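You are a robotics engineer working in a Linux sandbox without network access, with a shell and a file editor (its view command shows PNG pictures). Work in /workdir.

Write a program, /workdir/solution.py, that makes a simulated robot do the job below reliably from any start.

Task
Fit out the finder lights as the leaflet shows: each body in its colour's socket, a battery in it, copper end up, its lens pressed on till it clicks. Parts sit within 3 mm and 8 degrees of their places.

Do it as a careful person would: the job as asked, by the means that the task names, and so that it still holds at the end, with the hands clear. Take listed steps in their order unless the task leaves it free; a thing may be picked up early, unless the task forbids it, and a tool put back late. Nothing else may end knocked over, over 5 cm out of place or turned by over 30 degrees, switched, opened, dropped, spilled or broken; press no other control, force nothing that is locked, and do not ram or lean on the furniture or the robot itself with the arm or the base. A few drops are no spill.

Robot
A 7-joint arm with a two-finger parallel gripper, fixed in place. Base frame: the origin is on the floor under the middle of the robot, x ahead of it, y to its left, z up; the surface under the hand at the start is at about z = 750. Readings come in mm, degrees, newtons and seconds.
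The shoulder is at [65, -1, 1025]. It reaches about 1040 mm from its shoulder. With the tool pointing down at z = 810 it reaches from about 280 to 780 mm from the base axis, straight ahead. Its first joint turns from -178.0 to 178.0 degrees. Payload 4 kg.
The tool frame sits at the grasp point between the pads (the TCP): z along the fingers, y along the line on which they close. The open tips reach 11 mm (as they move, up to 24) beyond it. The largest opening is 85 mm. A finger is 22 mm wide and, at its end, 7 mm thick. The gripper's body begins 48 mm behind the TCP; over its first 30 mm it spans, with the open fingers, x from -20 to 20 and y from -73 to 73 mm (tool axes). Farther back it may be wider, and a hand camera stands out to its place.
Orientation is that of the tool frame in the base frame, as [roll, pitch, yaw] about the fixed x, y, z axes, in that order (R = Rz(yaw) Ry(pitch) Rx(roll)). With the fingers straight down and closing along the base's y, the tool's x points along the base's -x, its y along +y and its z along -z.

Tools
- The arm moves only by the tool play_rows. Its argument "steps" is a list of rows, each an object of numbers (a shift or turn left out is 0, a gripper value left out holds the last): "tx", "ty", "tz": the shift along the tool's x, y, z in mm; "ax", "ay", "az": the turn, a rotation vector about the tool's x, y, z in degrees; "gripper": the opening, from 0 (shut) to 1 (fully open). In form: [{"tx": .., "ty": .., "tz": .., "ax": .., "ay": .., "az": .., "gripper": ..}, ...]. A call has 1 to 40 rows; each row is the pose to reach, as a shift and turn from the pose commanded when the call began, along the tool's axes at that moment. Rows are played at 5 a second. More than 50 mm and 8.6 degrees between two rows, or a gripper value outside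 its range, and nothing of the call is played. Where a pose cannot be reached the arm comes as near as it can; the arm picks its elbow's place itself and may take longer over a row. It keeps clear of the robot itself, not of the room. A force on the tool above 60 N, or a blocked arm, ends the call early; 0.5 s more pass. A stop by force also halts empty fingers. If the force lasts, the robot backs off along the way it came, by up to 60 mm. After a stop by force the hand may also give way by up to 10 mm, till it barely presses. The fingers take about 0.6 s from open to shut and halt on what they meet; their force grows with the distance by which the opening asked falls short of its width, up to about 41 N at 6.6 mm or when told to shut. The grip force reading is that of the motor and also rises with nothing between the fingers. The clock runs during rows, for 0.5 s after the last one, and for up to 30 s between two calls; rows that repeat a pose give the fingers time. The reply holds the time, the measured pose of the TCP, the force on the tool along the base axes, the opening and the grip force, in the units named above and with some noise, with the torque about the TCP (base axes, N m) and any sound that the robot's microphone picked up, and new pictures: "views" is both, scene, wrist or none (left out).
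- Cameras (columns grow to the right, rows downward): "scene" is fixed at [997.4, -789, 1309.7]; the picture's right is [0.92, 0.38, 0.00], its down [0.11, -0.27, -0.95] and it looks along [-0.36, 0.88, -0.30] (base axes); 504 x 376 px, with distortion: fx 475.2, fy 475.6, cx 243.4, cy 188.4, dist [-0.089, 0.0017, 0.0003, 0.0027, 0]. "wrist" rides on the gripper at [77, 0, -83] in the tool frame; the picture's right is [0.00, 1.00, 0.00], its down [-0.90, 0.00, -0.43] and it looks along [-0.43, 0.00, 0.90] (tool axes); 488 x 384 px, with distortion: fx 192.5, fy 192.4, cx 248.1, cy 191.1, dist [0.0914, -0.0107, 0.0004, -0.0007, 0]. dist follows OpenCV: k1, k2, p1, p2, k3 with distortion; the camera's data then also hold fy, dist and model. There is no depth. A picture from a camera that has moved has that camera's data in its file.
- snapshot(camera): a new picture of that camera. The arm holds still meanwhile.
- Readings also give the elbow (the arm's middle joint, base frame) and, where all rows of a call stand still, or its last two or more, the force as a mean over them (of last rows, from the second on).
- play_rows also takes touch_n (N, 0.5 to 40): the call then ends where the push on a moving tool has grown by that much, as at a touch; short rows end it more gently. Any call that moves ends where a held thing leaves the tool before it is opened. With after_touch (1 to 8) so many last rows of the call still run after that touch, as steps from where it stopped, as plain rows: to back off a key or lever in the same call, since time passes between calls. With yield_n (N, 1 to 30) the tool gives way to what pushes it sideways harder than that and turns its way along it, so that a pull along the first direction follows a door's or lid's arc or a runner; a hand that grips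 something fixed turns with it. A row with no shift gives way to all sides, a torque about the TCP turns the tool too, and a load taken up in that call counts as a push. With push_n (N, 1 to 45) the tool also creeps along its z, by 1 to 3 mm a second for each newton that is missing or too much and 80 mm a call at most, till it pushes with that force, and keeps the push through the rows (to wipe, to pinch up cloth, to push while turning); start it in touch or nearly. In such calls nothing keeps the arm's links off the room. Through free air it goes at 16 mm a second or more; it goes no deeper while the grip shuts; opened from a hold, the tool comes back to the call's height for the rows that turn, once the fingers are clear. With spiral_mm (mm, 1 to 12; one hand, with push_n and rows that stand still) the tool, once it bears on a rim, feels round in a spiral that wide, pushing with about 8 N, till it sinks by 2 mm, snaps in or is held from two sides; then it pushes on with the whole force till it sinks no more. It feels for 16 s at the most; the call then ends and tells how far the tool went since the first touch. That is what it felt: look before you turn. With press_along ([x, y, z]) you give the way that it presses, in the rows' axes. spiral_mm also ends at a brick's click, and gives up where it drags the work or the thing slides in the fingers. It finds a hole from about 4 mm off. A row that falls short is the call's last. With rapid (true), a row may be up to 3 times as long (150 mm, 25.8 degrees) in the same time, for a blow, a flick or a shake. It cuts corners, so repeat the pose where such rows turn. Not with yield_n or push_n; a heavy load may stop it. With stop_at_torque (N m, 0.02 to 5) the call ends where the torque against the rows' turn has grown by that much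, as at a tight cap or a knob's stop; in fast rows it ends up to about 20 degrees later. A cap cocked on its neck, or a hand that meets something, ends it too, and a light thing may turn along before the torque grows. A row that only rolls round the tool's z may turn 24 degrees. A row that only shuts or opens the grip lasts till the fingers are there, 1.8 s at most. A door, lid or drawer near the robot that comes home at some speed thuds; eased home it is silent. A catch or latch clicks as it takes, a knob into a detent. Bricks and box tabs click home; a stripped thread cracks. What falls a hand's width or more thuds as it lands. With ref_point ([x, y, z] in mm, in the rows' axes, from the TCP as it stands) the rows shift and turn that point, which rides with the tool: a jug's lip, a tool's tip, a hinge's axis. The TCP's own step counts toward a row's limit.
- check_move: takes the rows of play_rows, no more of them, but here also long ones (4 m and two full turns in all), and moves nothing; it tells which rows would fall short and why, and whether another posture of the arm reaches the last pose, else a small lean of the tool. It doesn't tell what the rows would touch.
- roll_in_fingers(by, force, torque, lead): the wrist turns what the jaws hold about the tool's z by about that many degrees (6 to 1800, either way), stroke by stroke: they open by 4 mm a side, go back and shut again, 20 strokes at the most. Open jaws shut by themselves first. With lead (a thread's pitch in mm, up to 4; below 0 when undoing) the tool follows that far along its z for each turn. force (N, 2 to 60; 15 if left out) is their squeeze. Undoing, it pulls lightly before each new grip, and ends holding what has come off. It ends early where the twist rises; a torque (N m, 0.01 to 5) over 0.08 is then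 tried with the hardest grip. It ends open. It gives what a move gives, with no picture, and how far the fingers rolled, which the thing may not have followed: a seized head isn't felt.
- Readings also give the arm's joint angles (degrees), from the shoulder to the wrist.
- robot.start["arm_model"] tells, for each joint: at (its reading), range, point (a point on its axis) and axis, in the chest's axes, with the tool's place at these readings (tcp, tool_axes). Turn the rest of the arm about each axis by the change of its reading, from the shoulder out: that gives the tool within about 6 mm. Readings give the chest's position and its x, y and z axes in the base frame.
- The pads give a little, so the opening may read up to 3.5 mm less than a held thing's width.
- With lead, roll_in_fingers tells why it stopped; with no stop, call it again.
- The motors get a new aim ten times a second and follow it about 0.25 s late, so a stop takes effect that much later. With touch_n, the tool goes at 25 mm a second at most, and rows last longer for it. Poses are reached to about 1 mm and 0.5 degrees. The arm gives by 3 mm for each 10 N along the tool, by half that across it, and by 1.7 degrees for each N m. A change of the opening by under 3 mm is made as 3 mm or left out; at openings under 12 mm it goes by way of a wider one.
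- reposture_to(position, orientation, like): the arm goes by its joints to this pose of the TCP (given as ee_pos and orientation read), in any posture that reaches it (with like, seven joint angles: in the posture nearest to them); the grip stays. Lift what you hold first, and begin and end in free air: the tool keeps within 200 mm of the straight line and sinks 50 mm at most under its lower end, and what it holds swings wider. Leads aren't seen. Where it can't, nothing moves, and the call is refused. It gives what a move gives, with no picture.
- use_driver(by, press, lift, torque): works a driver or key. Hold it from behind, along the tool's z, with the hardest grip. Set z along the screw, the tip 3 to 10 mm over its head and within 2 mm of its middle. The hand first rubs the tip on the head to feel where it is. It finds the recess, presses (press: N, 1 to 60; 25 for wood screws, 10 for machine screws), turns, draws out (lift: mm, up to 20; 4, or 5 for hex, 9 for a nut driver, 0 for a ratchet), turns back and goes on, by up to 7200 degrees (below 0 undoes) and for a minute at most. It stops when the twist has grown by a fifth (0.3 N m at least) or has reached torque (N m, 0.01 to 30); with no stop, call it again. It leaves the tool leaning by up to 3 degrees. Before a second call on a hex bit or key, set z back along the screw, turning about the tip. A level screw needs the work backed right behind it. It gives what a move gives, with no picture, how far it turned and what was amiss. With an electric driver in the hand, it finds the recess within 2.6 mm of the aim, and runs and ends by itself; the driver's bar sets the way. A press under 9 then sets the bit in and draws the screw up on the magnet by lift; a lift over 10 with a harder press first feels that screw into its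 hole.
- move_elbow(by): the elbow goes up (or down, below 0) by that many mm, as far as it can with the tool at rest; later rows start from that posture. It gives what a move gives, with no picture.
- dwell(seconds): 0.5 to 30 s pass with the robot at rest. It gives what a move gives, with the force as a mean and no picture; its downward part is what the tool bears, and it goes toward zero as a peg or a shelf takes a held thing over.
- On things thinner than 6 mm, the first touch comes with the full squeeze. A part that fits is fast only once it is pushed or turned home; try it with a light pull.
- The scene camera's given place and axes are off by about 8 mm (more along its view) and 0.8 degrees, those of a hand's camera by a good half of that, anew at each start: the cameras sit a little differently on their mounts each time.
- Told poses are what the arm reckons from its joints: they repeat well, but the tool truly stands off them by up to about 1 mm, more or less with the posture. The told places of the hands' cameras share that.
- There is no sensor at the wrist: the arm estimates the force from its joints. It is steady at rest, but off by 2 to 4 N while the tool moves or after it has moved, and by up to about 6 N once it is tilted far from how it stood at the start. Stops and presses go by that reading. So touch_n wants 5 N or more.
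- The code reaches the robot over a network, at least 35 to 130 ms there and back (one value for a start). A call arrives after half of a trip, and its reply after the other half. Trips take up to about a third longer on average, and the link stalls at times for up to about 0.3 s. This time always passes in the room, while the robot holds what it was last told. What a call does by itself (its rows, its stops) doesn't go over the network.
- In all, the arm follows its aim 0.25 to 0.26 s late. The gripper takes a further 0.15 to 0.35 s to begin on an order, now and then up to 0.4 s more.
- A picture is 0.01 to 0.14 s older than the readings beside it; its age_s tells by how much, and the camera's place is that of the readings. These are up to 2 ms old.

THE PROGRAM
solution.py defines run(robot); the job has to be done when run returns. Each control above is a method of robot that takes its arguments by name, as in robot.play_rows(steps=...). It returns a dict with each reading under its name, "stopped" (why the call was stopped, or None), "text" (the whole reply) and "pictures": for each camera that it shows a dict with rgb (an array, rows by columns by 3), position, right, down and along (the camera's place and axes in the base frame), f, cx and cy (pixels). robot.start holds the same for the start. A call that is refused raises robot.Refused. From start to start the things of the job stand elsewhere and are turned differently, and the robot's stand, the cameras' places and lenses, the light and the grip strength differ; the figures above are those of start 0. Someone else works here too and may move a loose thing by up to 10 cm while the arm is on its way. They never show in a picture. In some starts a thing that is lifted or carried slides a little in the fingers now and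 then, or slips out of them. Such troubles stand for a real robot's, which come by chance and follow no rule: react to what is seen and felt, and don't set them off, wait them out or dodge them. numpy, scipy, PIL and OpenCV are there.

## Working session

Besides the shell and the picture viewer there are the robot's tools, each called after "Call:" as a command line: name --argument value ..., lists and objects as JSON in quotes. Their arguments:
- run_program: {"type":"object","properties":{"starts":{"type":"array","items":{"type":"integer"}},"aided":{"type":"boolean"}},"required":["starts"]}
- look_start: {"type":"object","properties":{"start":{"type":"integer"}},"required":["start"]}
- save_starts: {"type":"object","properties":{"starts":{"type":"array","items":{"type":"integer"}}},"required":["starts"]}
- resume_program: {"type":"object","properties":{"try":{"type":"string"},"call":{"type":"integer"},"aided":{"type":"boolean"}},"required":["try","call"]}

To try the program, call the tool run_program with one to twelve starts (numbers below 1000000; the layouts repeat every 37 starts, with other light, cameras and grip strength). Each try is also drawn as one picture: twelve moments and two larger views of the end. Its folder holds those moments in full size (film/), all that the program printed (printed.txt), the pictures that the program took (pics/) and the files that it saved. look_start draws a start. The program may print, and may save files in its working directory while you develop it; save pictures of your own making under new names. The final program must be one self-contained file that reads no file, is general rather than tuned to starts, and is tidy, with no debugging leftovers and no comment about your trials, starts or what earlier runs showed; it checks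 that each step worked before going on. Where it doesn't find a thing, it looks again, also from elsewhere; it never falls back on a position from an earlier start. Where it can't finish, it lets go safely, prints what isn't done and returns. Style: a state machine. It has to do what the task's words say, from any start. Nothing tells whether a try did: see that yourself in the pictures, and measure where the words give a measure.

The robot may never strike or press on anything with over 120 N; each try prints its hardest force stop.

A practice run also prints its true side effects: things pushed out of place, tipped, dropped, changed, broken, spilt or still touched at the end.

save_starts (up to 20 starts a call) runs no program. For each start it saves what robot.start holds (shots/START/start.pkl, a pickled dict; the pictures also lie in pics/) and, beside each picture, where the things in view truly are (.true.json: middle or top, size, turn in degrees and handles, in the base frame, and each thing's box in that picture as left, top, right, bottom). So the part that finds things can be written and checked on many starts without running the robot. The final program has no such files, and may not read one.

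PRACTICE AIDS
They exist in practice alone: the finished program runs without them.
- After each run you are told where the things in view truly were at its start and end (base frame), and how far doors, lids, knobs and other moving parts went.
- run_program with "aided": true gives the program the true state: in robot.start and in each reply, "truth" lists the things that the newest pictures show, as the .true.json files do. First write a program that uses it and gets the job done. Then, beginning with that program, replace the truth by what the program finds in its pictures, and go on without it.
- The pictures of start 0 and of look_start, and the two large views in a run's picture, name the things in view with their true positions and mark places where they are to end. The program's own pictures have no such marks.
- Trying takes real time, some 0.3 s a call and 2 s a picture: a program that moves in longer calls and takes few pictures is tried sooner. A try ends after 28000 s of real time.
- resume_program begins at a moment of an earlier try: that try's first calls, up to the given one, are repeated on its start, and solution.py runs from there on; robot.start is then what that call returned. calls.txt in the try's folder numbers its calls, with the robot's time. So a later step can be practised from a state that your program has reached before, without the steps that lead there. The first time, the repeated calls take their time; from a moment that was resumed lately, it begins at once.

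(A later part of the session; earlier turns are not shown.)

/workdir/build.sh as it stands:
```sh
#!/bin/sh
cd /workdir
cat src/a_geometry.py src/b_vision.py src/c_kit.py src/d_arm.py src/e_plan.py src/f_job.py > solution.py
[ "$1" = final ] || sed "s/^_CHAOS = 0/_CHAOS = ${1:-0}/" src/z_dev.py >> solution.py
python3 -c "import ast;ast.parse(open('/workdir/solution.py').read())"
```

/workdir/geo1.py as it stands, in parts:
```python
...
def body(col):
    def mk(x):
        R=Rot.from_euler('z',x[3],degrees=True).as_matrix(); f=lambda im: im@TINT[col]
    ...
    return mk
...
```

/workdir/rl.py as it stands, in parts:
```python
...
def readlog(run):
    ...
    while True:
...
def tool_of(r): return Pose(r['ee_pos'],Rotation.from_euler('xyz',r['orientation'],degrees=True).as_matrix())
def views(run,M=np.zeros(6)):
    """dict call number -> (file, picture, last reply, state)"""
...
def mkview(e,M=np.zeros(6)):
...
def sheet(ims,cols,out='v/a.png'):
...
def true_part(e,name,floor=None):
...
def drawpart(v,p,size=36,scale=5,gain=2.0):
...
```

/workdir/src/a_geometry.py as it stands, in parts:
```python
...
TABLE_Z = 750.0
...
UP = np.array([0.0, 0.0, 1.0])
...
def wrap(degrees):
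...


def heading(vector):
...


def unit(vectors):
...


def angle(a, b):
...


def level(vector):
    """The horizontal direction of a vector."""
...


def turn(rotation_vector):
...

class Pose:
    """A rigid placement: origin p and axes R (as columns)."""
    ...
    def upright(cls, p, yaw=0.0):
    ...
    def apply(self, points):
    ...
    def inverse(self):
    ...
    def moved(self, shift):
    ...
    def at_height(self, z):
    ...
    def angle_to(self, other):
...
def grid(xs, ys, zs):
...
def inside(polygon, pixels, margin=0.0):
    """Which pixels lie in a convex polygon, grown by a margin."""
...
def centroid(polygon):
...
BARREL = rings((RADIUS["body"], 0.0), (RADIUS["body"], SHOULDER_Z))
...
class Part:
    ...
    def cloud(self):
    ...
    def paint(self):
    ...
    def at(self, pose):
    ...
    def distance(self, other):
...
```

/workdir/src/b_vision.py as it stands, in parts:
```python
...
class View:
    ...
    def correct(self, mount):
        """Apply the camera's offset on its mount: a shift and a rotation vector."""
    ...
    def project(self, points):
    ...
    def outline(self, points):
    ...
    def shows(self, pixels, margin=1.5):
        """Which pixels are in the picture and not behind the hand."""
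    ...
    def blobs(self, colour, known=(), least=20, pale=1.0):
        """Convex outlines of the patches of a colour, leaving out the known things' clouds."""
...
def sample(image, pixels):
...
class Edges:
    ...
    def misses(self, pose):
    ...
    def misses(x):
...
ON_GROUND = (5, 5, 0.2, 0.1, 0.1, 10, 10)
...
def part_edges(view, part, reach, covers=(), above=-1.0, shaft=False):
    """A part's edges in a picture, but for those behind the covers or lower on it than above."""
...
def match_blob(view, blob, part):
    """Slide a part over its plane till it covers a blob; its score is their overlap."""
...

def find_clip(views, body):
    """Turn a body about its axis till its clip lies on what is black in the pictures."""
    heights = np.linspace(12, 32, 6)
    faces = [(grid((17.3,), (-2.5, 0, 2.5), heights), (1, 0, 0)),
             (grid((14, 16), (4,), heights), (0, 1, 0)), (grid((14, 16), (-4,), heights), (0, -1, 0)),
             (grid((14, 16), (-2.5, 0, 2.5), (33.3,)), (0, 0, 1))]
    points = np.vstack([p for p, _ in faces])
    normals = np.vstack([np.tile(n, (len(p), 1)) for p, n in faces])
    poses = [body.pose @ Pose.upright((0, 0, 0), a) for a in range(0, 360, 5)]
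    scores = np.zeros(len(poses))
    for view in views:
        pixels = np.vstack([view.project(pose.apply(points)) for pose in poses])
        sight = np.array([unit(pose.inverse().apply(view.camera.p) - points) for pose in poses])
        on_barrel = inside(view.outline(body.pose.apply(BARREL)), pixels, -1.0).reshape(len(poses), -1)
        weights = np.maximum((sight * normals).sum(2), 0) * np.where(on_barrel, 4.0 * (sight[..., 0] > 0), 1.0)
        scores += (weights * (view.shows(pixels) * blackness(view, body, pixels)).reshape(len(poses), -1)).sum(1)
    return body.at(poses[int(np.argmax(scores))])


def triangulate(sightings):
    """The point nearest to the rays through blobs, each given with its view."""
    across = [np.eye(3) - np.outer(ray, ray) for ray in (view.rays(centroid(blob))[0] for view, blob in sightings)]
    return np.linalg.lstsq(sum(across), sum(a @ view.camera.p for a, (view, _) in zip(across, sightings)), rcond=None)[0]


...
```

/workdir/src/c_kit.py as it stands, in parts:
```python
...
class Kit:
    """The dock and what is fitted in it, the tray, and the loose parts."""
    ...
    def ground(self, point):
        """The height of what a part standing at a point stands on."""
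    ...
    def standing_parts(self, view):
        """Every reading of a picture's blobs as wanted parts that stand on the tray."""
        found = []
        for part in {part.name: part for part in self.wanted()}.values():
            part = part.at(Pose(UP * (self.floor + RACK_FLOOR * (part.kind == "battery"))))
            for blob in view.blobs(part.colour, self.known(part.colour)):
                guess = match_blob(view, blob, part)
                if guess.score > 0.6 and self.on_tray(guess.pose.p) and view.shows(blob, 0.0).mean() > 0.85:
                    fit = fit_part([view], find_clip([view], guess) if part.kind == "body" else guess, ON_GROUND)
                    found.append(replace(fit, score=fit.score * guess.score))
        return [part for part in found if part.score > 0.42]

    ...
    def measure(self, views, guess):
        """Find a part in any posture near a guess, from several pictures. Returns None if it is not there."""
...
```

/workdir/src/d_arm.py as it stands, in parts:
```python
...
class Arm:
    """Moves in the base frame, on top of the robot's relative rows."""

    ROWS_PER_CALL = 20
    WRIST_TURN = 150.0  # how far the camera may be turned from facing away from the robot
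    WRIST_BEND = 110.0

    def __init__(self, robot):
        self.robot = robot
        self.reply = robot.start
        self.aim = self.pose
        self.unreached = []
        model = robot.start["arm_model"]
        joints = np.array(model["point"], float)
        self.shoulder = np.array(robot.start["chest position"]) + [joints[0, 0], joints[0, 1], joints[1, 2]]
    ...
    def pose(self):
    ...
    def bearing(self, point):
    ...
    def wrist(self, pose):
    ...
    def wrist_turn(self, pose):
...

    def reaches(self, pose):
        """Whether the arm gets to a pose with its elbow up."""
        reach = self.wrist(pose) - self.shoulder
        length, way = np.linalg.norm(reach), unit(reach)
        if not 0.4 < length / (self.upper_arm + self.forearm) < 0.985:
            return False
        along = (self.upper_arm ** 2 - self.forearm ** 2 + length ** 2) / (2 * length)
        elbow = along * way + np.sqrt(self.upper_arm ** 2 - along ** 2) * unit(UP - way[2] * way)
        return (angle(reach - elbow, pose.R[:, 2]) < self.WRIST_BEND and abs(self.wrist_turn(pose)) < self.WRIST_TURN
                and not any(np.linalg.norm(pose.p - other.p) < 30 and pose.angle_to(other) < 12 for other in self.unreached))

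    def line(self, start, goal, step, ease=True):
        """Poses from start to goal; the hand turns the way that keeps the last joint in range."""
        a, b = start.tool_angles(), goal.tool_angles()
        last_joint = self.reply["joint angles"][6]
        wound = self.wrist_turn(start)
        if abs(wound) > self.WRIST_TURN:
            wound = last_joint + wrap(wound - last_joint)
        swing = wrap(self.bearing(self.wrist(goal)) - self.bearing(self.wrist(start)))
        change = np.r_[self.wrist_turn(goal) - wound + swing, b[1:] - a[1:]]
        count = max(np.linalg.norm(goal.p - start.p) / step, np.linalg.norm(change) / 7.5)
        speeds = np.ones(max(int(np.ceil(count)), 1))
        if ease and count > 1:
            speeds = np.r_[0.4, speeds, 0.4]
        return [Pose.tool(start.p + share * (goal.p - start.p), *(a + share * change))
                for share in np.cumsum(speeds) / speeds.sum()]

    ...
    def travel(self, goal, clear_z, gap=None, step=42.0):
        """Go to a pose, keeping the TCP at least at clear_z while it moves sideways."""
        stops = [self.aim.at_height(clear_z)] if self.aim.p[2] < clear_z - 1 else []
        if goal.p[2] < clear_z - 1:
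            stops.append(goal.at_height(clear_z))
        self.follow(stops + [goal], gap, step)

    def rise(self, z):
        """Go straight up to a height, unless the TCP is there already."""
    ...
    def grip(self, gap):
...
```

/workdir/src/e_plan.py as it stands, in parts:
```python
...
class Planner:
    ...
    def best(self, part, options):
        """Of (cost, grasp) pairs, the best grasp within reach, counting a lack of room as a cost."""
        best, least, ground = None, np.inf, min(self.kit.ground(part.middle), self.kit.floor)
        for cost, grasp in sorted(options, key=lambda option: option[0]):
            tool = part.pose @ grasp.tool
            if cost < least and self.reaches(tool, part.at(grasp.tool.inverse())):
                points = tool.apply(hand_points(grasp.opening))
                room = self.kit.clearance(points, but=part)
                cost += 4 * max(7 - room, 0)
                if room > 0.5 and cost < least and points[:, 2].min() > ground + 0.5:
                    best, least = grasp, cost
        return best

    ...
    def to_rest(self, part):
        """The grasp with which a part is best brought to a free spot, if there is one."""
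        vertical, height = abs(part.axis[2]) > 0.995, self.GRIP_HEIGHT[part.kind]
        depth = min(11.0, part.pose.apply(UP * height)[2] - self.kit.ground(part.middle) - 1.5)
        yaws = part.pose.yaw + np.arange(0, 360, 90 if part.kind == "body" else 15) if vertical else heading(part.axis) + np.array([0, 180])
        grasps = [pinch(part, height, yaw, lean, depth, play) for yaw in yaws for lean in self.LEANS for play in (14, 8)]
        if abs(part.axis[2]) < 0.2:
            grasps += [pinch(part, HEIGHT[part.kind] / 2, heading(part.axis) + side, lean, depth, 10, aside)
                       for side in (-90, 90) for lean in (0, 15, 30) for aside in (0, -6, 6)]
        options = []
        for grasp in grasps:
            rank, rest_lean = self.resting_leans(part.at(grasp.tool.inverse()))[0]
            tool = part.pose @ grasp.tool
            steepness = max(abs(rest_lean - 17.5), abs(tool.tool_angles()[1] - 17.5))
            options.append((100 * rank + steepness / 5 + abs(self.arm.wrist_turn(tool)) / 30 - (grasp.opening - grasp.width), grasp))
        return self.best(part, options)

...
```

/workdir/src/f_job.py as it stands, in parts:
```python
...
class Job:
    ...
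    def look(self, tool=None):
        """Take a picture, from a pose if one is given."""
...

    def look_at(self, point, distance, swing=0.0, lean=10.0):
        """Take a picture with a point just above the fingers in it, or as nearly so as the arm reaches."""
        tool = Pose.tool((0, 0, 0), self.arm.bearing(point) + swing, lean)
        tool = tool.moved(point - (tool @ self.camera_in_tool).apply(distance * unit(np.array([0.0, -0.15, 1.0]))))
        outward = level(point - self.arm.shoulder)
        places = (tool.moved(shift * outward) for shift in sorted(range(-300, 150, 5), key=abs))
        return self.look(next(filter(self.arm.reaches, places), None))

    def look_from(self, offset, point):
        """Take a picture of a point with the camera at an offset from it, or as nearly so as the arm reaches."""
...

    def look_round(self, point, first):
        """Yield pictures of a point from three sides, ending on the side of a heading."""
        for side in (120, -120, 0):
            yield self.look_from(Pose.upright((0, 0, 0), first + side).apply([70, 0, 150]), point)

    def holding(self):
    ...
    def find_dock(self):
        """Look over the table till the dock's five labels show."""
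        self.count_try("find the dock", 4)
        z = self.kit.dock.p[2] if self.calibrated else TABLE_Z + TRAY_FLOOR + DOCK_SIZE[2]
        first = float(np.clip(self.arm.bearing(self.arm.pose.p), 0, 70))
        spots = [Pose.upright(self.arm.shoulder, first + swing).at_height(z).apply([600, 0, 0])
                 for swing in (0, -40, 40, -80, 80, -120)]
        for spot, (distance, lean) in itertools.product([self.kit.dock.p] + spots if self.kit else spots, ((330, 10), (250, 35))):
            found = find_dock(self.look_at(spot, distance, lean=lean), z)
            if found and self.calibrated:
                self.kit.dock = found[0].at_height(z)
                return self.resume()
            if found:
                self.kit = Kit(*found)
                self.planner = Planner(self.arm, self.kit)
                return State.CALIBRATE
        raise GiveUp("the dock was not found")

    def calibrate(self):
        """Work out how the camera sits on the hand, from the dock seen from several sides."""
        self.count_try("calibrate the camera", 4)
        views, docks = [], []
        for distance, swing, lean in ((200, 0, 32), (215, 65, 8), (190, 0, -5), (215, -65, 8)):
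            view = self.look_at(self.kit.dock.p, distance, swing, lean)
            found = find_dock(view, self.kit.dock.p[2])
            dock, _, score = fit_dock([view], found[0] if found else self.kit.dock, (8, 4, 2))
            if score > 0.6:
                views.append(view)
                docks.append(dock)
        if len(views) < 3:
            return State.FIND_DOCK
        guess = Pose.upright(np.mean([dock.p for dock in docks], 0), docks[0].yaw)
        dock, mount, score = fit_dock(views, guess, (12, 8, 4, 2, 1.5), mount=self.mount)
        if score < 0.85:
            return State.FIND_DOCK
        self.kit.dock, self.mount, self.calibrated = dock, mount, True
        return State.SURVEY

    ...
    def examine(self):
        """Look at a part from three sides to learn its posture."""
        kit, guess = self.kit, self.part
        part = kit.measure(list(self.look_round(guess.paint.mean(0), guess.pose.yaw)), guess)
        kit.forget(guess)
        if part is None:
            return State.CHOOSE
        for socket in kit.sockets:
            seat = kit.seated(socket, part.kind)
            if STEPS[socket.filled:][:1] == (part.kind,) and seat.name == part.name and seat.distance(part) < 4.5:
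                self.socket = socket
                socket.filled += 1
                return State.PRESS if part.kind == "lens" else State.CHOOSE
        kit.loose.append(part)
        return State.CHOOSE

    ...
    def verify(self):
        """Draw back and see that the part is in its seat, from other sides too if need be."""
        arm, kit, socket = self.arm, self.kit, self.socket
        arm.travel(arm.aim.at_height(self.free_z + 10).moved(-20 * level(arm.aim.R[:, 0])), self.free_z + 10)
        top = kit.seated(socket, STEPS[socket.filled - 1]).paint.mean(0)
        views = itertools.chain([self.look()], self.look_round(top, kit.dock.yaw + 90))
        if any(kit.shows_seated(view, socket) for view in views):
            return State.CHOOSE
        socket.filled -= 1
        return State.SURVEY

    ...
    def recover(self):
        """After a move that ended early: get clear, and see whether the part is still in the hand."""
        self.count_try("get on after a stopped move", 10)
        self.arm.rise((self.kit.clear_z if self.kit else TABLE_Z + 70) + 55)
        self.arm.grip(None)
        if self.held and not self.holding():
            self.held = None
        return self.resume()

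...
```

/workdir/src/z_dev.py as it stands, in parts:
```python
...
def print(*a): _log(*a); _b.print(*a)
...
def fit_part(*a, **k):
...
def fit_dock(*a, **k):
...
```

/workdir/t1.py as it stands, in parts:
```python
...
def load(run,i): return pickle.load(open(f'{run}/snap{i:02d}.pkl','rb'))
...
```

```bash
cd /workdir && python3 - <<'E'
p='src/d_arm.py'; s=open(p).read()
i=s.index('    def reaches(self, pose):'); j=s.index('    def line(')
s=s[:i]+'''    def joints(self, pose):
        """The joint angles for a pose with the elbow straight up, or None if it is too near or too far."""
        reach = self.wrist(pose) - self.shoulder
        length, way = np.linalg.norm(reach), unit(reach)
        if not 0.4 < length / (self.upper_arm + self.forearm) < 0.985:
            return None
        along = (self.upper_arm ** 2 - self.forearm ** 2 + length ** 2) / (2 * length)
        elbow = along * way + np.sqrt(self.upper_arm ** 2 - along ** 2) * unit(UP - way[2] * way)
        forearm, side = unit(reach - elbow), unit(np.cross(UP, way))
        hand = np.array([np.cross(side, forearm), side, forearm]) @ pose.R @ turn(180 * UP)
        twist, bend = heading(hand[:, 2]), angle(hand[:, 2], UP)
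        roll = -heading([-hand[2, 0], hand[2, 1]])
        return np.array([heading(way), 90 - angle(elbow, level(way)), 0, angle(elbow, forearm), twist, bend, roll]) * [1, -1, 1, 1, 1, 1, 1] + [0, 90, 0, 0, 0, 0, 0]

    def reaches(self, pose):
        """Whether the arm gets to a pose, with the wrist neither straight nor near its ends."""
        joints = self.joints(pose)
        return (joints is not None and abs(joints[4]) < 125 and 12 < joints[5] < 110
                and max(abs(joints[6]), abs(self.wrist_turn(pose))) < self.WRIST_TURN
                and not any(np.linalg.norm(pose.p - other.p) < 30 and pose.angle_to(other) < 12 for other in self.unreached))

    def unwind(self, clear_z, slack):
        """Take up the plain posture again if a joint has strayed from it by more than some slack."""
        plain = self.joints(self.aim)
        if plain is None or np.abs(plain - self.reply["joint angles"]).max() < slack:
            return
        self.rise(clear_z + 55)
        try:
            self.reply = self.robot.reposture_to(position=self.reply["ee_pos"], orientation=self.reply["orientation"],
                                                 like=plain.round(1).tolist())
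        except self.robot.Refused:
            return
        self.aim = self.pose

'''+s[j:]
s=s.replace('''        return np.array([heading(way), 90 - angle(elbow, level(way)), 0, angle(elbow, forearm), twist, bend, roll]) * [1, -1, 1, 1, 1, 1, 1] + [0, 90, 0, 0, 0, 0, 0]
''','''        return np.array([heading(way), 90 - angle(elbow, level(way)), 0, angle(elbow, forearm), twist, bend, roll])
''')
s=s.replace('''    WRIST_BEND = 110.0
''','')
s=s.replace('''        stops = [self.aim.at_height(clear_z)] if''','''        self.unwind(clear_z, 100)
        stops = [self.aim.at_height(clear_z)] if''')
open(p,'w').write(s)
p='src/f_job.py'; s=open(p).read()
s=s.replace('''        self.arm.rise((self.kit.clear_z if self.kit else TABLE_Z + 70) + 55)
        self.arm.grip(None)
''','''        clear_z = (self.kit.clear_z if self.kit else TABLE_Z + 70) + 55
        self.arm.rise(clear_z)
        self.arm.unwind(clear_z, 30)
        self.arm.grip(None)
''')
s=s.replace('''        tool = Pose.tool((0, 0, 0), self.arm.bearing(point) + swing, lean)
        tool = tool.moved(point - (tool @ self.camera_in_tool).apply(distance * unit(np.array([0.0, -0.15, 1.0]))))
        outward = level(point - self.arm.shoulder)
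        places = (tool.moved(shift * outward) for shift in sorted(range(-300, 150, 5), key=abs))
        return self.look(next(filter(self.arm.reaches, places), None))
''','''        outward, sight = level(point - self.arm.shoulder), distance * unit(np.array([0.0, -0.15, 1.0]))
        for shift, less in itertools.product(sorted(range(-300, 150, 5), key=abs), range(0, max(lean - 10, 1), 4)):
            tool = Pose.tool((0, 0, 0), self.arm.bearing(point) + swing, lean - less)
            tool = tool.moved(point + shift * outward - (tool @ self.camera_in_tool).apply(sight))
            if self.arm.reaches(tool):
                return self.look(tool)
        return self.look()
''').replace("swing=0.0, lean=10.0):","swing=0, lean=10):")
open(p,'w').write(s)
E
cat > t9.py <<'E'
exec(open('rl.py').read())
class R0: pass
rows=[]
for run in sorted(glob.glob('runs/009_*')+glob.glob('runs/010_*')+glob.glob('runs/008_*')):
    L=readlog(run); r=R0(); r.start=L[0][3]; arm=Arm(r)
    for e in L:
        if 'ee_pos' in e[3] and e[1]=='play_rows':
            T=tool_of(e[3]); j=arm.joints(T)
            if j is not None: rows.append((run[5:],e[0],np.array(e[3]['joint angles']),j))
D=np.array([r[2]-r[3] for r in rows if '21' not in r[0]]); print(np.percentile(D,[0,1,50,99,100],axis=0).round())
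for r in rows:
    if '21' in r[0] and r[1] in (12,14,16,18,19,20,22): print(r[1],r[2].round(),r[3].round())
E
python3 t9.py
cat > ex.py <<'E'
exec(open('rl.py').read())
def states(run):
    L=[];f=open(f'{run}/states.pkl','rb')
    while True:
        try: L.append(pickle.load(f))
        except EOFError: break
    return L
def mkpart(t): return t and Part(t[0],t[1],Pose(t[2],t[3]),t[4],t[5])
def mkkit(s):
    k=Kit(Pose(*s[3]),[c for c,_ in s[5]]); k.tray=s[4] and Pose(*s[4])
    for so,(_,f) in zip(k.sockets,s[5]): so.filled=f
    k.loose=[mkpart(t) for t in s[6]]; return k
def examines(run):
    V=views(run); S=states(run); out=[]
    for s,nx in zip(S,S[1:]):
        if s[1]!='examine': continue
        es=[V[n] for n in V if s[0]<=n<nx[0]]; k=mkkit(s); g=mkpart(s[7])
        g=next((p for p in k.loose if p.name==g.name and p.distance(g)<0.01),g)
        out.append(([mkview(e,s[2]) for e in es],k,g,es))
    return out
E
cat > t10.py <<'E'
exec(open('ex.py').read())
import re
ims=[]
for run in sorted(glob.glob('runs/010_*')):
    row=[]
    ex=examines(run); ls=[l for l in open(run+'/debug.txt') if 'measure' in l]
    for (vs,k,g,es),l in zip(ex,ls):
        tp=true_part(es[-1],f'{g.colour} light body',k.floor)
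        m=re.search(r'-> .*\[(.*?)\] tilt (\S+) head (\S+) s (\S+)',l)
        row.append(m and (round(wrap(float(m[3])-tp.pose.yaw)),round(float(np.linalg.norm(np.array(m[1].split(),float)-tp.middle)),1),float(m[4])))
        if run in ('runs/010_start1',): ims+=[drawpart(v,tp,32,3,1.8) for v in vs]
    print(run[9:],row)
sheet(ims,6)
E
python3 t10.py
```

```text
[[ -36.   -0.  -70.   -2. -205.  -18. -218.]
 [ -26.   -0.  -53.   -1.  -35.   -1.  -39.]
 [   3.    0.    7.    0.   -7.    1.    5.]
 [  18.    9.   37.    1.   57.   11.   32.]
 [  22.   18.   52.    1.  212.   15.  212.]]
12 [   5.   27.  -28.  128.  112.   13. -108.] [ 27.  24.   0. 129. 179.   5. 179.]
14 [ 32.  37.  22.  83. 156. -62. -91.] [19. 36.  0. 83.  9. 59. 77.]
16 [  50.   49.   48.   75.  146.  -76. -155.] [27. 43.  0. 74. -0. 68.  0.]
18 [  65.   84.  117.   85.   94. -113. -175.] [ 31.  37.   0.  83.  -4.  58. -50.]
19 [  65.   84.  117.   85.   94. -113. -175.] [ 31.  37.   0.  83.  -4.  58. -50.]
20 [  77.   80.  110.  131.   78.  -93. -100.] [  27.   24.    0.  129. -177.    6. -177.]
22 [  57.   66.   93.   84.  106. -100.  -61.] [19. 37.  0. 83.  9. 59. 77.]
start1 [(0, 2.1, 0.81), (-2, 1.8, 0.8), (-2, 1.5, 0.68), (-1, 1.9, 0.7)]
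start10 [(1, 1.1, 0.86), (2, 0.8, 0.84), (0, 0.7, 0.75), (2, 1.0, 0.8)]
start14 [(6, 1.7, 0.45), (6, 2.0, 0.45), (4, 1.4, 0.42), (10, 0.7, 0.4)]
start18 [(-4, 1.7, 0.77), (0, 1.2, 0.78), (-4, 2.1, 0.72), (-2, 2.0, 0.78)]
start2 [(0, 1.5, 0.84), (0, 1.3, 0.83), (0, 1.9, 0.75), (0, 1.3, 0.82)]
start21 []
start25 [(2, 0.6, 0.82), (-1, 1.3, 0.76), (0, 0.4, 0.7), (2, 1.1, 0.71)]
start30 [(-2, 1.0, 0.78), (0, 1.4, 0.78), (1, 1.1, 0.67), (0, 1.6, 0.81)]
start36 [(0, 1.2, 0.8), (1, 0.8, 0.81), (0, 0.5, 0.71), (0, 1.5, 0.84)]
start5 [(-3, 1.8, 0.81), (0, 1.7, 0.84), (-3, 1.2, 0.63), (1, 2.1, 0.78)]
start7 [(2, 1.2, 0.81), (1, 1.2, 0.82), (0, 1.7, 0.85), (1, 1.4, 0.78)]
start9 [(2, 1.3, 0.55), (1, 1.5, 0.56), (0, 2.4, 0.52), (5, 1.0, 0.56)]
```

View /workdir/v/a.png

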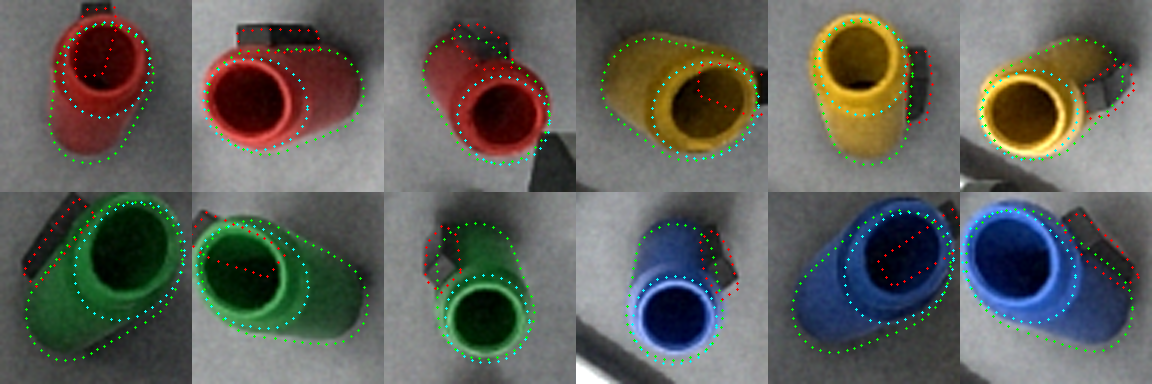

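```bash
cd /workdir && grep -h ^mount runs/010_*/debug.txt; cat > t11.py <<'E'
exec(open('ex.py').read())
ims=[]
for run in ('runs/010_start14','runs/010_start9'):
    for vs,k,g,es in examines(run)[:2]:
        p=k.measure(vs,g)
        ims+=[drawpart(v,p,34,3,1.8) for v in vs]
        for v in vs:
            f=fit_part([v],p,ON_GROUND); print(run[9:],p.name,round(p.score,2),f.middle-p.middle,round(f.score,2),round(wrap(f.pose.yaw-p.pose.yaw)),[ (len(e.points),e.sought,round(float(np.median(e.misses(f.pose))),2) if len(e.points) else 0) for e in part_edges(v,f,2)])
sheet(ims,6)
E
python3 t11.py
```

```text
mount [ 2.62 -1.12  9.18  0.73  0.28 -0.06] [703.87 151.05 784.66] -89.61
mount [-0.16  0.9   4.03 -0.29  0.1  -0.22] [319.65 603.41 783.42] -45.16
mount [ 1.09  0.74  7.5   0.06 -0.35  0.29] [284.87 497.74 783.95] -45.94
mount [ 1.32  5.56 -4.23 -0.49 -0.1  -0.78] [703.55 150.35 782.74] -89.73
mount [ 0.89  1.94 -1.06 -0.34  0.43 -0.09] [701.96 151.18 784.61] -90.05
mount [ 2.89 -1.29  1.94  0.01 -0.16  0.14] [701.35 149.41 784.21] -90.38
mount [-0.69 -0.64  5.56  0.1  -0.23 -0.07] [702.55 148.76 783.27] -89.88
mount [-2.26 -2.49  1.14  0.3  -0.08  0.16] [703.28 149.78 783.61] -90.2
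mount [-0.49 -6.21  4.87  0.21 -0.25 -0.37] [552.94 248.65 782.74] -89.83
mount [-1.49  2.86  6.96  0.2  -0.25  0.44] [354.18 495.49 783.93] -45.29
mount [  2.74   1.62 -12.8    0.12  -0.03   1.  ] [551.34 251.3  783.83] -90.79
start14 red body 0.45 [-1.94  0.14 -0.01] 0.91 -7 [(43, 43, 0.04), (0, 0, 0), (45, 45, 0.0), (27, 37, -0.17)]
start14 red body 0.45 [ 0.09 -0.08 -0.02] 0.98 3 [(72, 72, 0.11), (4, 4, 0.26), (57, 57, 0.07)]
start14 red body 0.45 [-0.71  1.66  0.  ] 1.0 -2 [(47, 47, 0.08), (4, 4, 0.26), (49, 49, 0.17)]
start14 yellow body 0.45 [-1.91  0.53 -0.  ] 1.0 3 [(39, 39, 0.07), (0, 0, 0), (41, 41, 0.13)]
start14 yellow body 0.45 [ 0.11 -0.12 -0.03] 1.0 8 [(72, 72, 0.35), (0, 0, 0), (54, 54, 0.06)]
start14 yellow body 0.45 [ 0.09  1.91 -0.03] 0.85 -7 [(52, 52, 0.14), (6, 6, 0.31), (54, 54, 0.05), (27, 44, 0.06)]
start9 red body 0.55 [-1.16  0.43  0.02] 0.93 -3 [(39, 39, -0.08), (0, 0, 0), (37, 37, 0.46), (28, 33, -0.06)]
start9 red body 0.55 [-1.44 -1.1  -0.01] 0.99 2 [(38, 38, 0.18), (0, 0, 0), (43, 43, 0.04)]
start9 red body 0.55 [ 0.32 -0.07 -0.01] 0.99 1 [(53, 53, 0.18), (0, 0, 0), (48, 48, 0.2)]
start9 yellow body 0.56 [-0.87 -0.58 -0.  ] 1.0 -1 [(39, 39, 0.05), (0, 0, 0), (36, 36, 0.05)]
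start9 yellow body 0.56 [-0.16 -1.86 -0.02] 1.0 -4 [(49, 49, 0.31), (0, 0, 0), (48, 48, 0.03)]
start9 yellow body 0.56 [0.2  0.3  0.03] 0.95 -1 [(48, 48, -0.17), (0, 0, 0), (43, 43, 0.26), (29, 34, -0.02)]
```

View /workdir/v/a.png

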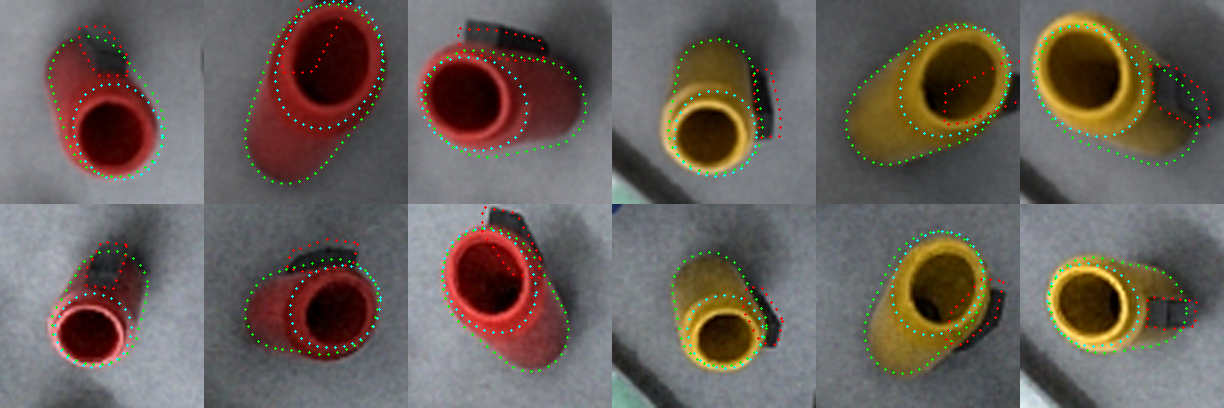

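```bash
cd /workdir && cat > t11.py <<'E'
exec(open('ex.py').read())
for run in sorted(glob.glob('runs/010_*')):
    row=[]
    for vs,k,g,es in examines(run):
        tp=true_part(es[-1],f'{g.colour} light body',k.floor)
        p=fit_part(vs,tp.at(Pose.upright(match_blob(vs[0],max(vs[0].blobs(g.colour),key=lambda b:-np.linalg.norm(centroid(b)-vs[0].project(tp.middle))),tp).pose.p,tp.pose.yaw+6)),(5,5,3,.1,.1,10,10),reaches=(5,3,2,1.5))
        row.append((round(float(p.pose.p[2]-k.floor),1),round(wrap(p.pose.yaw-tp.pose.yaw)),round(p.score,2)))
    print(run[9:],row)
E
python3 t11.py
```

```text
start1 [(0.0, 0, 0.88), (0.1, -2, 0.89), (0.5, -2, 0.84), (-0.3, -1, 0.8)]
start10 [(0.1, 1, 0.97), (0.1, 2, 0.96), (-0.3, 0, 0.89), (-0.2, 2, 0.91)]
start14 [(-0.3, 6, 0.54), (0.2, 6, 0.54), (0.4, 3, 0.51), (-0.3, 13, 0.48)]
start18 [(0.6, -4, 0.94), (0.7, 0, 0.95), (0.3, -3, 0.87), (0.5, -2, 0.91)]
start2 [(0.2, 0, 0.95), (0.1, 0, 0.93), (0.2, 0, 0.92), (0.6, -1, 0.94)]
start21 []
start25 [(-0.2, 1, 0.95), (-0.2, 0, 0.88), (0.2, 0, 0.91), (0.1, 2, 0.8)]
start30 [(0.2, -1, 0.96), (0.6, 0, 0.95), (0.3, 1, 0.92), (0.4, 1, 0.93)]
start36 [(0.0, 0, 0.93), (0.7, 1, 0.98), (0.2, 0, 0.89), (0.2, 1, 0.92)]
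start5 [(0.2, -3, 0.94), (0.0, 0, 0.97), (0.0, -3, 0.8), (0.7, 1, 0.89)]
start7 [(0.1, 3, 0.91), (-0.1, 1, 0.95), (0.1, 0, 0.98), (-0.4, 1, 0.87)]
start9 [(0.6, 3, 0.66), (0.9, 1, 0.68), (0.0, 0, 0.65), (0.3, 6, 0.67)]
```

```bash
cd /workdir && cat > t12.py <<'E'
exec(open('ex.py').read())
for run in sorted(glob.glob('runs/010_*')):
    if '21' in run: continue
    V=views(run); S=states(run); M=S[-1][2]; dock=Pose(*S[-1][3]); ex=examines(run)[:3]
    cal=[n for n in V if V[n][3]=='calibrate']; sv=[n for n in V if V[n][3]=='survey']
    out=[]
    for ns in (cal,cal+[sv[0],sv[2]],[cal[0],cal[1],cal[3],sv[0],sv[2]]):
        d,m,sc=fit_dock([mkview(V[n]) for n in ns],dock,(12,8,4,2,1.5),mount=M) if 0 else fit_dock([mkview(V[n],M) for n in ns],dock,(6,4,2,1.5),mount=M)
        ss=[];ye=[]
        for vs,k,g,es in ex:
            for v in vs: v.correct(m)
            tp=true_part(es[-1],f'{g.colour} light body',d.p[2]-30)
            p=fit_part(vs,tp,(5,5,1,.1,.1,10,10),reaches=(5,3,2,1.5)); ss.append(p.score); ye.append(round(wrap(p.pose.yaw-tp.pose.yaw)))
        out.append(f'{(d.yaw+22.5)%45-22.5:5.2f} {sc:.2f} ex {np.mean(ss):.2f} {ye}')
    print(run[9:],' | '.join(out))
E
python3 t12.py
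```

```text
start1  0.40 0.99 ex 0.87 [0, -2, -2] |  0.09 0.99 ex 0.94 [0, 0, 0] |  0.08 0.99 ex 0.94 [0, 0, 0]
start10 -0.14 1.00 ex 0.94 [1, 2, 0] | -0.01 1.00 ex 0.96 [0, 1, 0] | -0.02 1.00 ex 0.96 [0, 1, -1]
start14 -0.95 1.00 ex 0.53 [6, 7, 3] | -0.04 1.00 ex 0.94 [-1, 1, -1] | -0.05 1.00 ex 0.94 [-1, 1, -1]
start18  0.28 1.00 ex 0.92 [-4, -1, -3] | -0.08 1.00 ex 0.96 [-3, 0, -1] | -0.07 1.00 ex 0.96 [-3, 0, -1]
start2 -0.04 0.99 ex 0.94 [0, 0, 0] |  0.02 0.99 ex 0.94 [0, -1, 0] |  0.01 0.99 ex 0.93 [0, -1, 0]
start25 -0.40 0.99 ex 0.91 [1, 0, 0] | -0.06 0.99 ex 0.94 [0, -1, -1] | -0.06 0.99 ex 0.94 [0, -1, -1]
start30  0.13 1.00 ex 0.95 [-1, 0, 1] | -0.01 1.00 ex 0.94 [-1, 1, 1] | -0.02 1.00 ex 0.95 [-1, 1, 1]
start36 -0.21 1.00 ex 0.94 [0, 1, 0] | -0.02 1.00 ex 0.93 [0, 0, -1] | -0.01 1.00 ex 0.93 [0, 0, -1]
start5  0.18 1.00 ex 0.90 [-3, 0, -3] | -0.09 1.00 ex 0.94 [-2, 0, -1] | -0.09 1.00 ex 0.93 [-2, 0, -1]
start7 -0.30 1.00 ex 0.94 [3, 1, 0] |  0.03 1.00 ex 0.96 [1, 0, -1] |  0.03 1.00 ex 0.96 [1, 0, -1]
start9 -0.84 1.00 ex 0.65 [3, 1, 0] |  0.06 0.99 ex 0.97 [0, 1, -1] |  0.06 0.99 ex 0.97 [0, 1, -1]
```

```bash
cd /workdir && python3 - <<'E'
p='src/f_job.py'; s=open(p).read()
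s=s.replace('''        dock, mount, score = fit_dock(views, guess, (12, 8, 4, 2, 1.5), mount=self.mount)
        if score < 0.85:''','''        dock, mount, _ = fit_dock(views, guess, (12, 8, 4, 2, 1.5), mount=self.mount)
        views += [self.look_at(dock.apply([x, -20, 0]), 210) for x in (-170, 170)]
        dock, mount, score = fit_dock(views, dock, (6, 4, 2, 1.5), mount=mount)
        if score < 0.85:''')
s=s.replace("((200, 0, 32), (215, 65, 8), (190, 0, -5), (215, -65, 8))","((200, 0, 28), (215, 65, 8), (190, 0, -5), (215, -65, 8))")
s=s.replace('''    def look_round(self, point, first):
        """Yield pictures of a point from three sides, ending on the side of a heading."""
        for side in (120, -120, 0):
            yield self.look_from(Pose.upright((0, 0, 0), first + side).apply([70, 0, 150]), point)
''','''    def look_round(self, point):
        """Yield pictures of a point from three sides."""
        for side in (120, -120, 0):
            yield self.look_from(turn(UP * (self.arm.bearing(point) + side)) @ [70, 0, 150], point)
''')
s=s.replace("self.look_round(guess.paint.mean(0), guess.pose.yaw)","self.look_round(guess.paint.mean(0))").replace("self.look_round(top, kit.dock.yaw + 90)","self.look_round(top)")
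s=s.replace("((330, 10), (250, 35))","((330, 10), (260, 25))")
open(p,'w').write(s)
p='src/c_kit.py'; s=open(p).read()
s=s.replace('''                    fit = fit_part([view], find_clip([view], guess) if part.kind == "body" else guess, ON_GROUND)
''','''                    clip_behind = Pose.upright(guess.pose.p, heading(guess.pose.p - view.camera.p))
                    fit = fit_part([view], guess.at(clip_behind), ON_GROUND)
''')
open(p,'w').write(s)
p='src/e_plan.py'; s=open(p).read()
s=s.replace("part.pose.apply(UP * height)[2] - self.kit.ground(part.middle) - 1.5)","part.pose.apply(UP * height)[2] - part.cloud[:, 2].min() - 1.5)")
s=s.replace("        best, least, ground = None, np.inf, min(self.kit.ground(part.middle), self.kit.floor)\n","        best, least, ground = None, np.inf, part.cloud[:, 2].min()\n")
open(p,'w').write(s)
E
cat > t8.py <<'E'
exec(open('ex.py').read())
base=open('src/b_vision.py').read(); i=base.index('def find_clip'); j=base.index('def triangulate'); fc=base[i:j].replace('return body.at(poses[int(np.argmax(scores))])','return scores')
cases=[]
for run in sorted(glob.glob('runs/010_*')):
    for vs,k,g,es in examines(run):
        tp=true_part(es[-1],f'{g.colour} light body',k.floor)
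        cases.append((vs,fit_part(vs,tp,(5,5,1,.1,.1,0,0),reaches=(5,3,2,1.5))))
pickle.dump([( [ (v.__dict__) for v in vs][:0]) for vs,_ in cases],open('/dev/null','wb'))
def alt(views, body, w=2.0):
    heights = np.linspace(12, 32, 6)
    faces = [(grid((17.3,), (-2.5, 0, 2.5), heights), (1, 0, 0)),
             (grid((14, 16), (4,), heights), (0, 1, 0)), (grid((14, 16), (-4,), heights), (0, -1, 0)),
             (grid((14, 16), (-2.5, 0, 2.5), (33.3,)), (0, 0, 1))]
    points = np.vstack([p for p, _ in faces]); normals = np.vstack([np.tile(n, (len(p), 1)) for p, n in faces])
    poses = [body.pose @ Pose.upright((0, 0, 0), a) for a in range(0, 360, 5)]
    scores = np.zeros(len(poses))
    for view in views:
        pixels = np.vstack([view.project(pose.apply(points)) for pose in poses])
        sight = np.array([unit(pose.inverse().apply(view.camera.p) - points) for pose in poses])
        on_barrel = inside(view.outline(body.pose.apply(BARREL)), pixels)
        further = pixels + 7 * unit(pixels - view.project(body.middle))
        darker = np.clip(4 - 5 * sample(view.value, pixels) / (sample(view.value, further) + 1), -1, 1)
        sat = sample(view.hsv[..., 1].copy(), pixels)
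        greyer = np.clip(3 - 5 * sat / np.median(sat[on_barrel]), -1, 1)
        weights = np.maximum((sight * normals).sum(2), 0) * np.where(on_barrel.reshape(72,-1), w * (sight[..., 0] > 0), 1.0)
        scores += (weights * (view.shows(pixels) * np.where(on_barrel, greyer, np.minimum(darker, greyer))).reshape(len(poses), -1)).sum(1)
    return scores
exec(fc); f4=find_clip; exec(fc.replace('4.0 * (sight','1.0 * (sight')); f1=find_clip
A=wrap(np.arange(0,360,5.))
for name,f in (('x4',f4),('x1',f1),('alt2',alt),('alt1',lambda v,b:alt(v,b,1.))):
    for sub in (slice(0,3),slice(0,2),slice(2,3)):
        r=np.array([(abs(A[np.argmax(s)]),s[np.abs(A)<=15].max()-s[np.abs(A)>35].max()) for s in (f(vs[sub],p) for vs,p in cases)])
        print(name,sub.stop-sub.start,'err',np.percentile(r[:,0],[50,90,100]),'bad',(r[:,0]>20).sum(),'margin',np.percentile(r[:,1],[0,10,50]))
E
python3 t8.py; python3 t7.py | cut -c1-150 | sed 's/\[[-0-9, ]*\] //'
```

```text
x4 3 err [ 0.  5. 10.] bad 0 margin [28.17 36.72 48.23]
x4 2 err [ 0. 10. 30.] bad 2 margin [-0.48  6.95 22.71]
x4 1 err [  2.5  39.  115. ] bad 6 margin [-4.6   0.04 16.83]
x1 3 err [ 0.  5. 10.] bad 0 margin [11.55 15.46 23.45]
x1 2 err [ 0.  5. 30.] bad 2 margin [-0.48  5.18 14.52]
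x1 1 err [  5.  39. 115.] bad 6 margin [-4.6   0.04  9.07]
alt2 3 err [  0.   5. 175.] bad 1 margin [-6.94 16.12 27.9 ]
alt2 2 err [ 0.  5. 55.] bad 2 margin [-2.59  2.04 14.62]
alt2 1 err [  5. 102. 165.] bad 8 margin [-12.6   -2.26   6.62]
alt1 3 err [ 0.  5. 10.] bad 0 margin [ 2.6  15.11 22.38]
alt1 2 err [ 0.  5. 45.] bad 1 margin [-2.59  5.28 12.6 ]
alt1 1 err [  5.   44.5 165. ] bad 5 margin [-6.18 -0.42  5.82]
008_start1 15 10 0 [(1, 0, 0, 39), (1, 0, 0, 39), (1, 0, 10, 39), (1, 0, 5, 39), (1, 0, 15, 39)] 1.9 2.4
008_start10 15 10 0 [(1, 0, 5, 39), (1, 0, 0, 39), (1, 0, 15, 39), (1, 0, 0, 39), (1, 10, 20, 39)] 1.9 2.4
008_start17 14 9 1 [(1, 0, 0, 39), (1, 0, 5, 39), (1, 0, 15, 39), (1, 0, 0, 39), (1, 0, 10, 39)] 1.8 2.2
008_start3 15 10 0 [(1, 0, 0, 39), (1, 0, 0, 39), (1, 0, 10, 39), (1, 0, 5, 39), (1, 0, 10, 39)] 1.8 2.4
008_start4 15 10 0 [(1, 0, 0, 39), (1, 0, 0, 39), (1, 0, 0, 39), (1, 0, 0, 39), (1, 0, 0, 39)] 2.2 2.3
008_start5 15 10 0 [(1, 0, 0, 39), (1, 0, 5, 39), (1, 0, 5, 39), (1, 0, 5, 39), (1, 0, 5, 39)] 1.8 2.4
008_start6 14 10 1 [(1, 0, 0, 39), (1, 0, 0, 39), (1, 0, 10, 39), (1, 0, 0, 39)] 1.7 2.2
008_start7 15 10 0 [(1, 0, 0, 39), (1, 0, 0, 39), (1, 0, 0, 39), (1, 0, 5, 39), (1, 0, 0, 39)] 1.8 2.3
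009_start11 14 10 1 [(1, 0, 0, 39), (1, 0, 0, 39), (1, 0, 5, 39), (1, 0, 0, 39)] 1.7 2.3
009_start12 15 10 0 [(1, 0, 0, 39), (1, 0, 0, 39), (1, 0, 0, 39), (1, 0, 5, 39), (1, 0, 0, 39)] 1.8 2.4
009_start13 15 10 0 [(1, 0, 0, 39), (1, 0, 0, 39), (1, 0, 10, 39), (1, 0, 0, 39), (1, 0, 15, 39)] 1.8 2.4
009_start14 15 10 0 [(1, 0, 0, 39), (1, 0, 0, 39), (1, 0, 0, 39), (1, 0, 0, 39), (1, 0, 0, 39)] 1.7 2.3
009_start15 15 10 0 [(1, 0, 0, 39), (1, 0, 0, 39), (1, 0, 5, 39), (1, 0, 0, 39), (1, 0, 5, 39)] 1.7 2.3
009_start16 15 10 0 [(1, 0, 0, 39), (1, 0, 5, 39), (1, 0, 5, 39), (1, 0, 0, 39), (1, 0, 0, 39)] 1.8 2.3
009_start18 15 10 0 [(1, 0, 0, 39), (1, 0, 5, 39), (1, 0, 15, 39), (1, 0, 0, 39), (1, 10, 15, 39)] 1.9 2.3
009_start19 15 10 0 [(1, 0, 0, 39), (1, 0, 0, 39), (1, 0, 15, 39), (1, 0, 0, 39), (1, 10, 15, 39)] 1.6 2.4
009_start2 14 10 1 [(1, 0, 0, 39), (1, 0, 0, 39), (1, 0, 10, 39), (1, 0, 10, 39)] 1.7 2.3
009_start35 15 10 0 [(1, 0, 5, 39), (1, 0, 0, 39), (1, 0, 15, 39), (1, 0, 5, 39), (1, 20, 15, 39)] 1.6 2.4
009_start8 15 10 0 [(1, 0, 0, 39), (1, 0, 5, 39), (1, 0, 0, 39), (1, 0, 0, 39), (1, 0, 5, 39)] 1.7 2.5
009_start9 15 10 0 [(1, 0, 0, 39), (1, 0, 0, 39), (1, 0, 0, 39), (1, 0, 5, 39), (1, 0, 5, 39)] 1.6 2.4
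```

```bash
cd /workdir && ./build.sh && cat > chk.py <<'E'
"""Summarise runs from their debug logs: anomalies only."""
import sys,re,numpy as np
for run in sys.argv[1:]:
    print('==',run); cur=''; st=''
    for l in open(run+'/debug.txt'):
        l=l.rstrip(); show=False
        if l.startswith('['):
            st=l.split()[1]; n=l.split()[0]; show=st in('press','set_down','recover'); 
            if show: print(' ',l)
            continue
        w=l.split()[0] if l.split() else ''
        if w=='plan': cur=' '.join(l.split()[1:3]); show='None' in l or 'seat False' in l
        elif w=='find_again': m=re.search(r's (\S+) off (\S+) turned (\S+)',l); show=not m or float(m[1])<.65 or float(m[2])>3 or float(m[3])>5
        elif w=='measure': m=re.search(r'-> .*tilt (\S+) .* s (\S+)',l); show=not m or float(m[2])<.6 or float(m[1])>0
        elif w=='see_in_hand':
            d=np.array(re.search(r' d \[(.*?)\]',l)[1].split(),float); r=np.array(re.search(r'rot \[(.*?)\]',l)[1].split(),float)
            show=np.abs(d).max()>2.5 or np.abs(r).max()>3.5 or float(re.search(r' s (\S+)',l)[1])<.6
        elif w=='feel':
            f=float(l.split()[1]); left=float(l.split()[3]); show=(f==9 and left>1.5) or (f==8 and left>(6.2 if 'lens' in cur else 3.5)) or f in(6,38)
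        elif w=='dock': show=float(l.split()[-1])<.85
        elif w=='shows_seated': show='False' in l and st!='inspect'
        elif w=='shows_colour': show='False' in l
        elif w=='tray': show='missing []' not in l or 'unsure []' not in l
        elif w=='!': show="['heard: snap']" not in l
        elif w in('mount','All'): show=False
        else: show=True
        if show: print(' ',n,cur,'|',l.strip()[:int(__import__('os').environ.get('W',170))])
E
```

```text
(no output)
```

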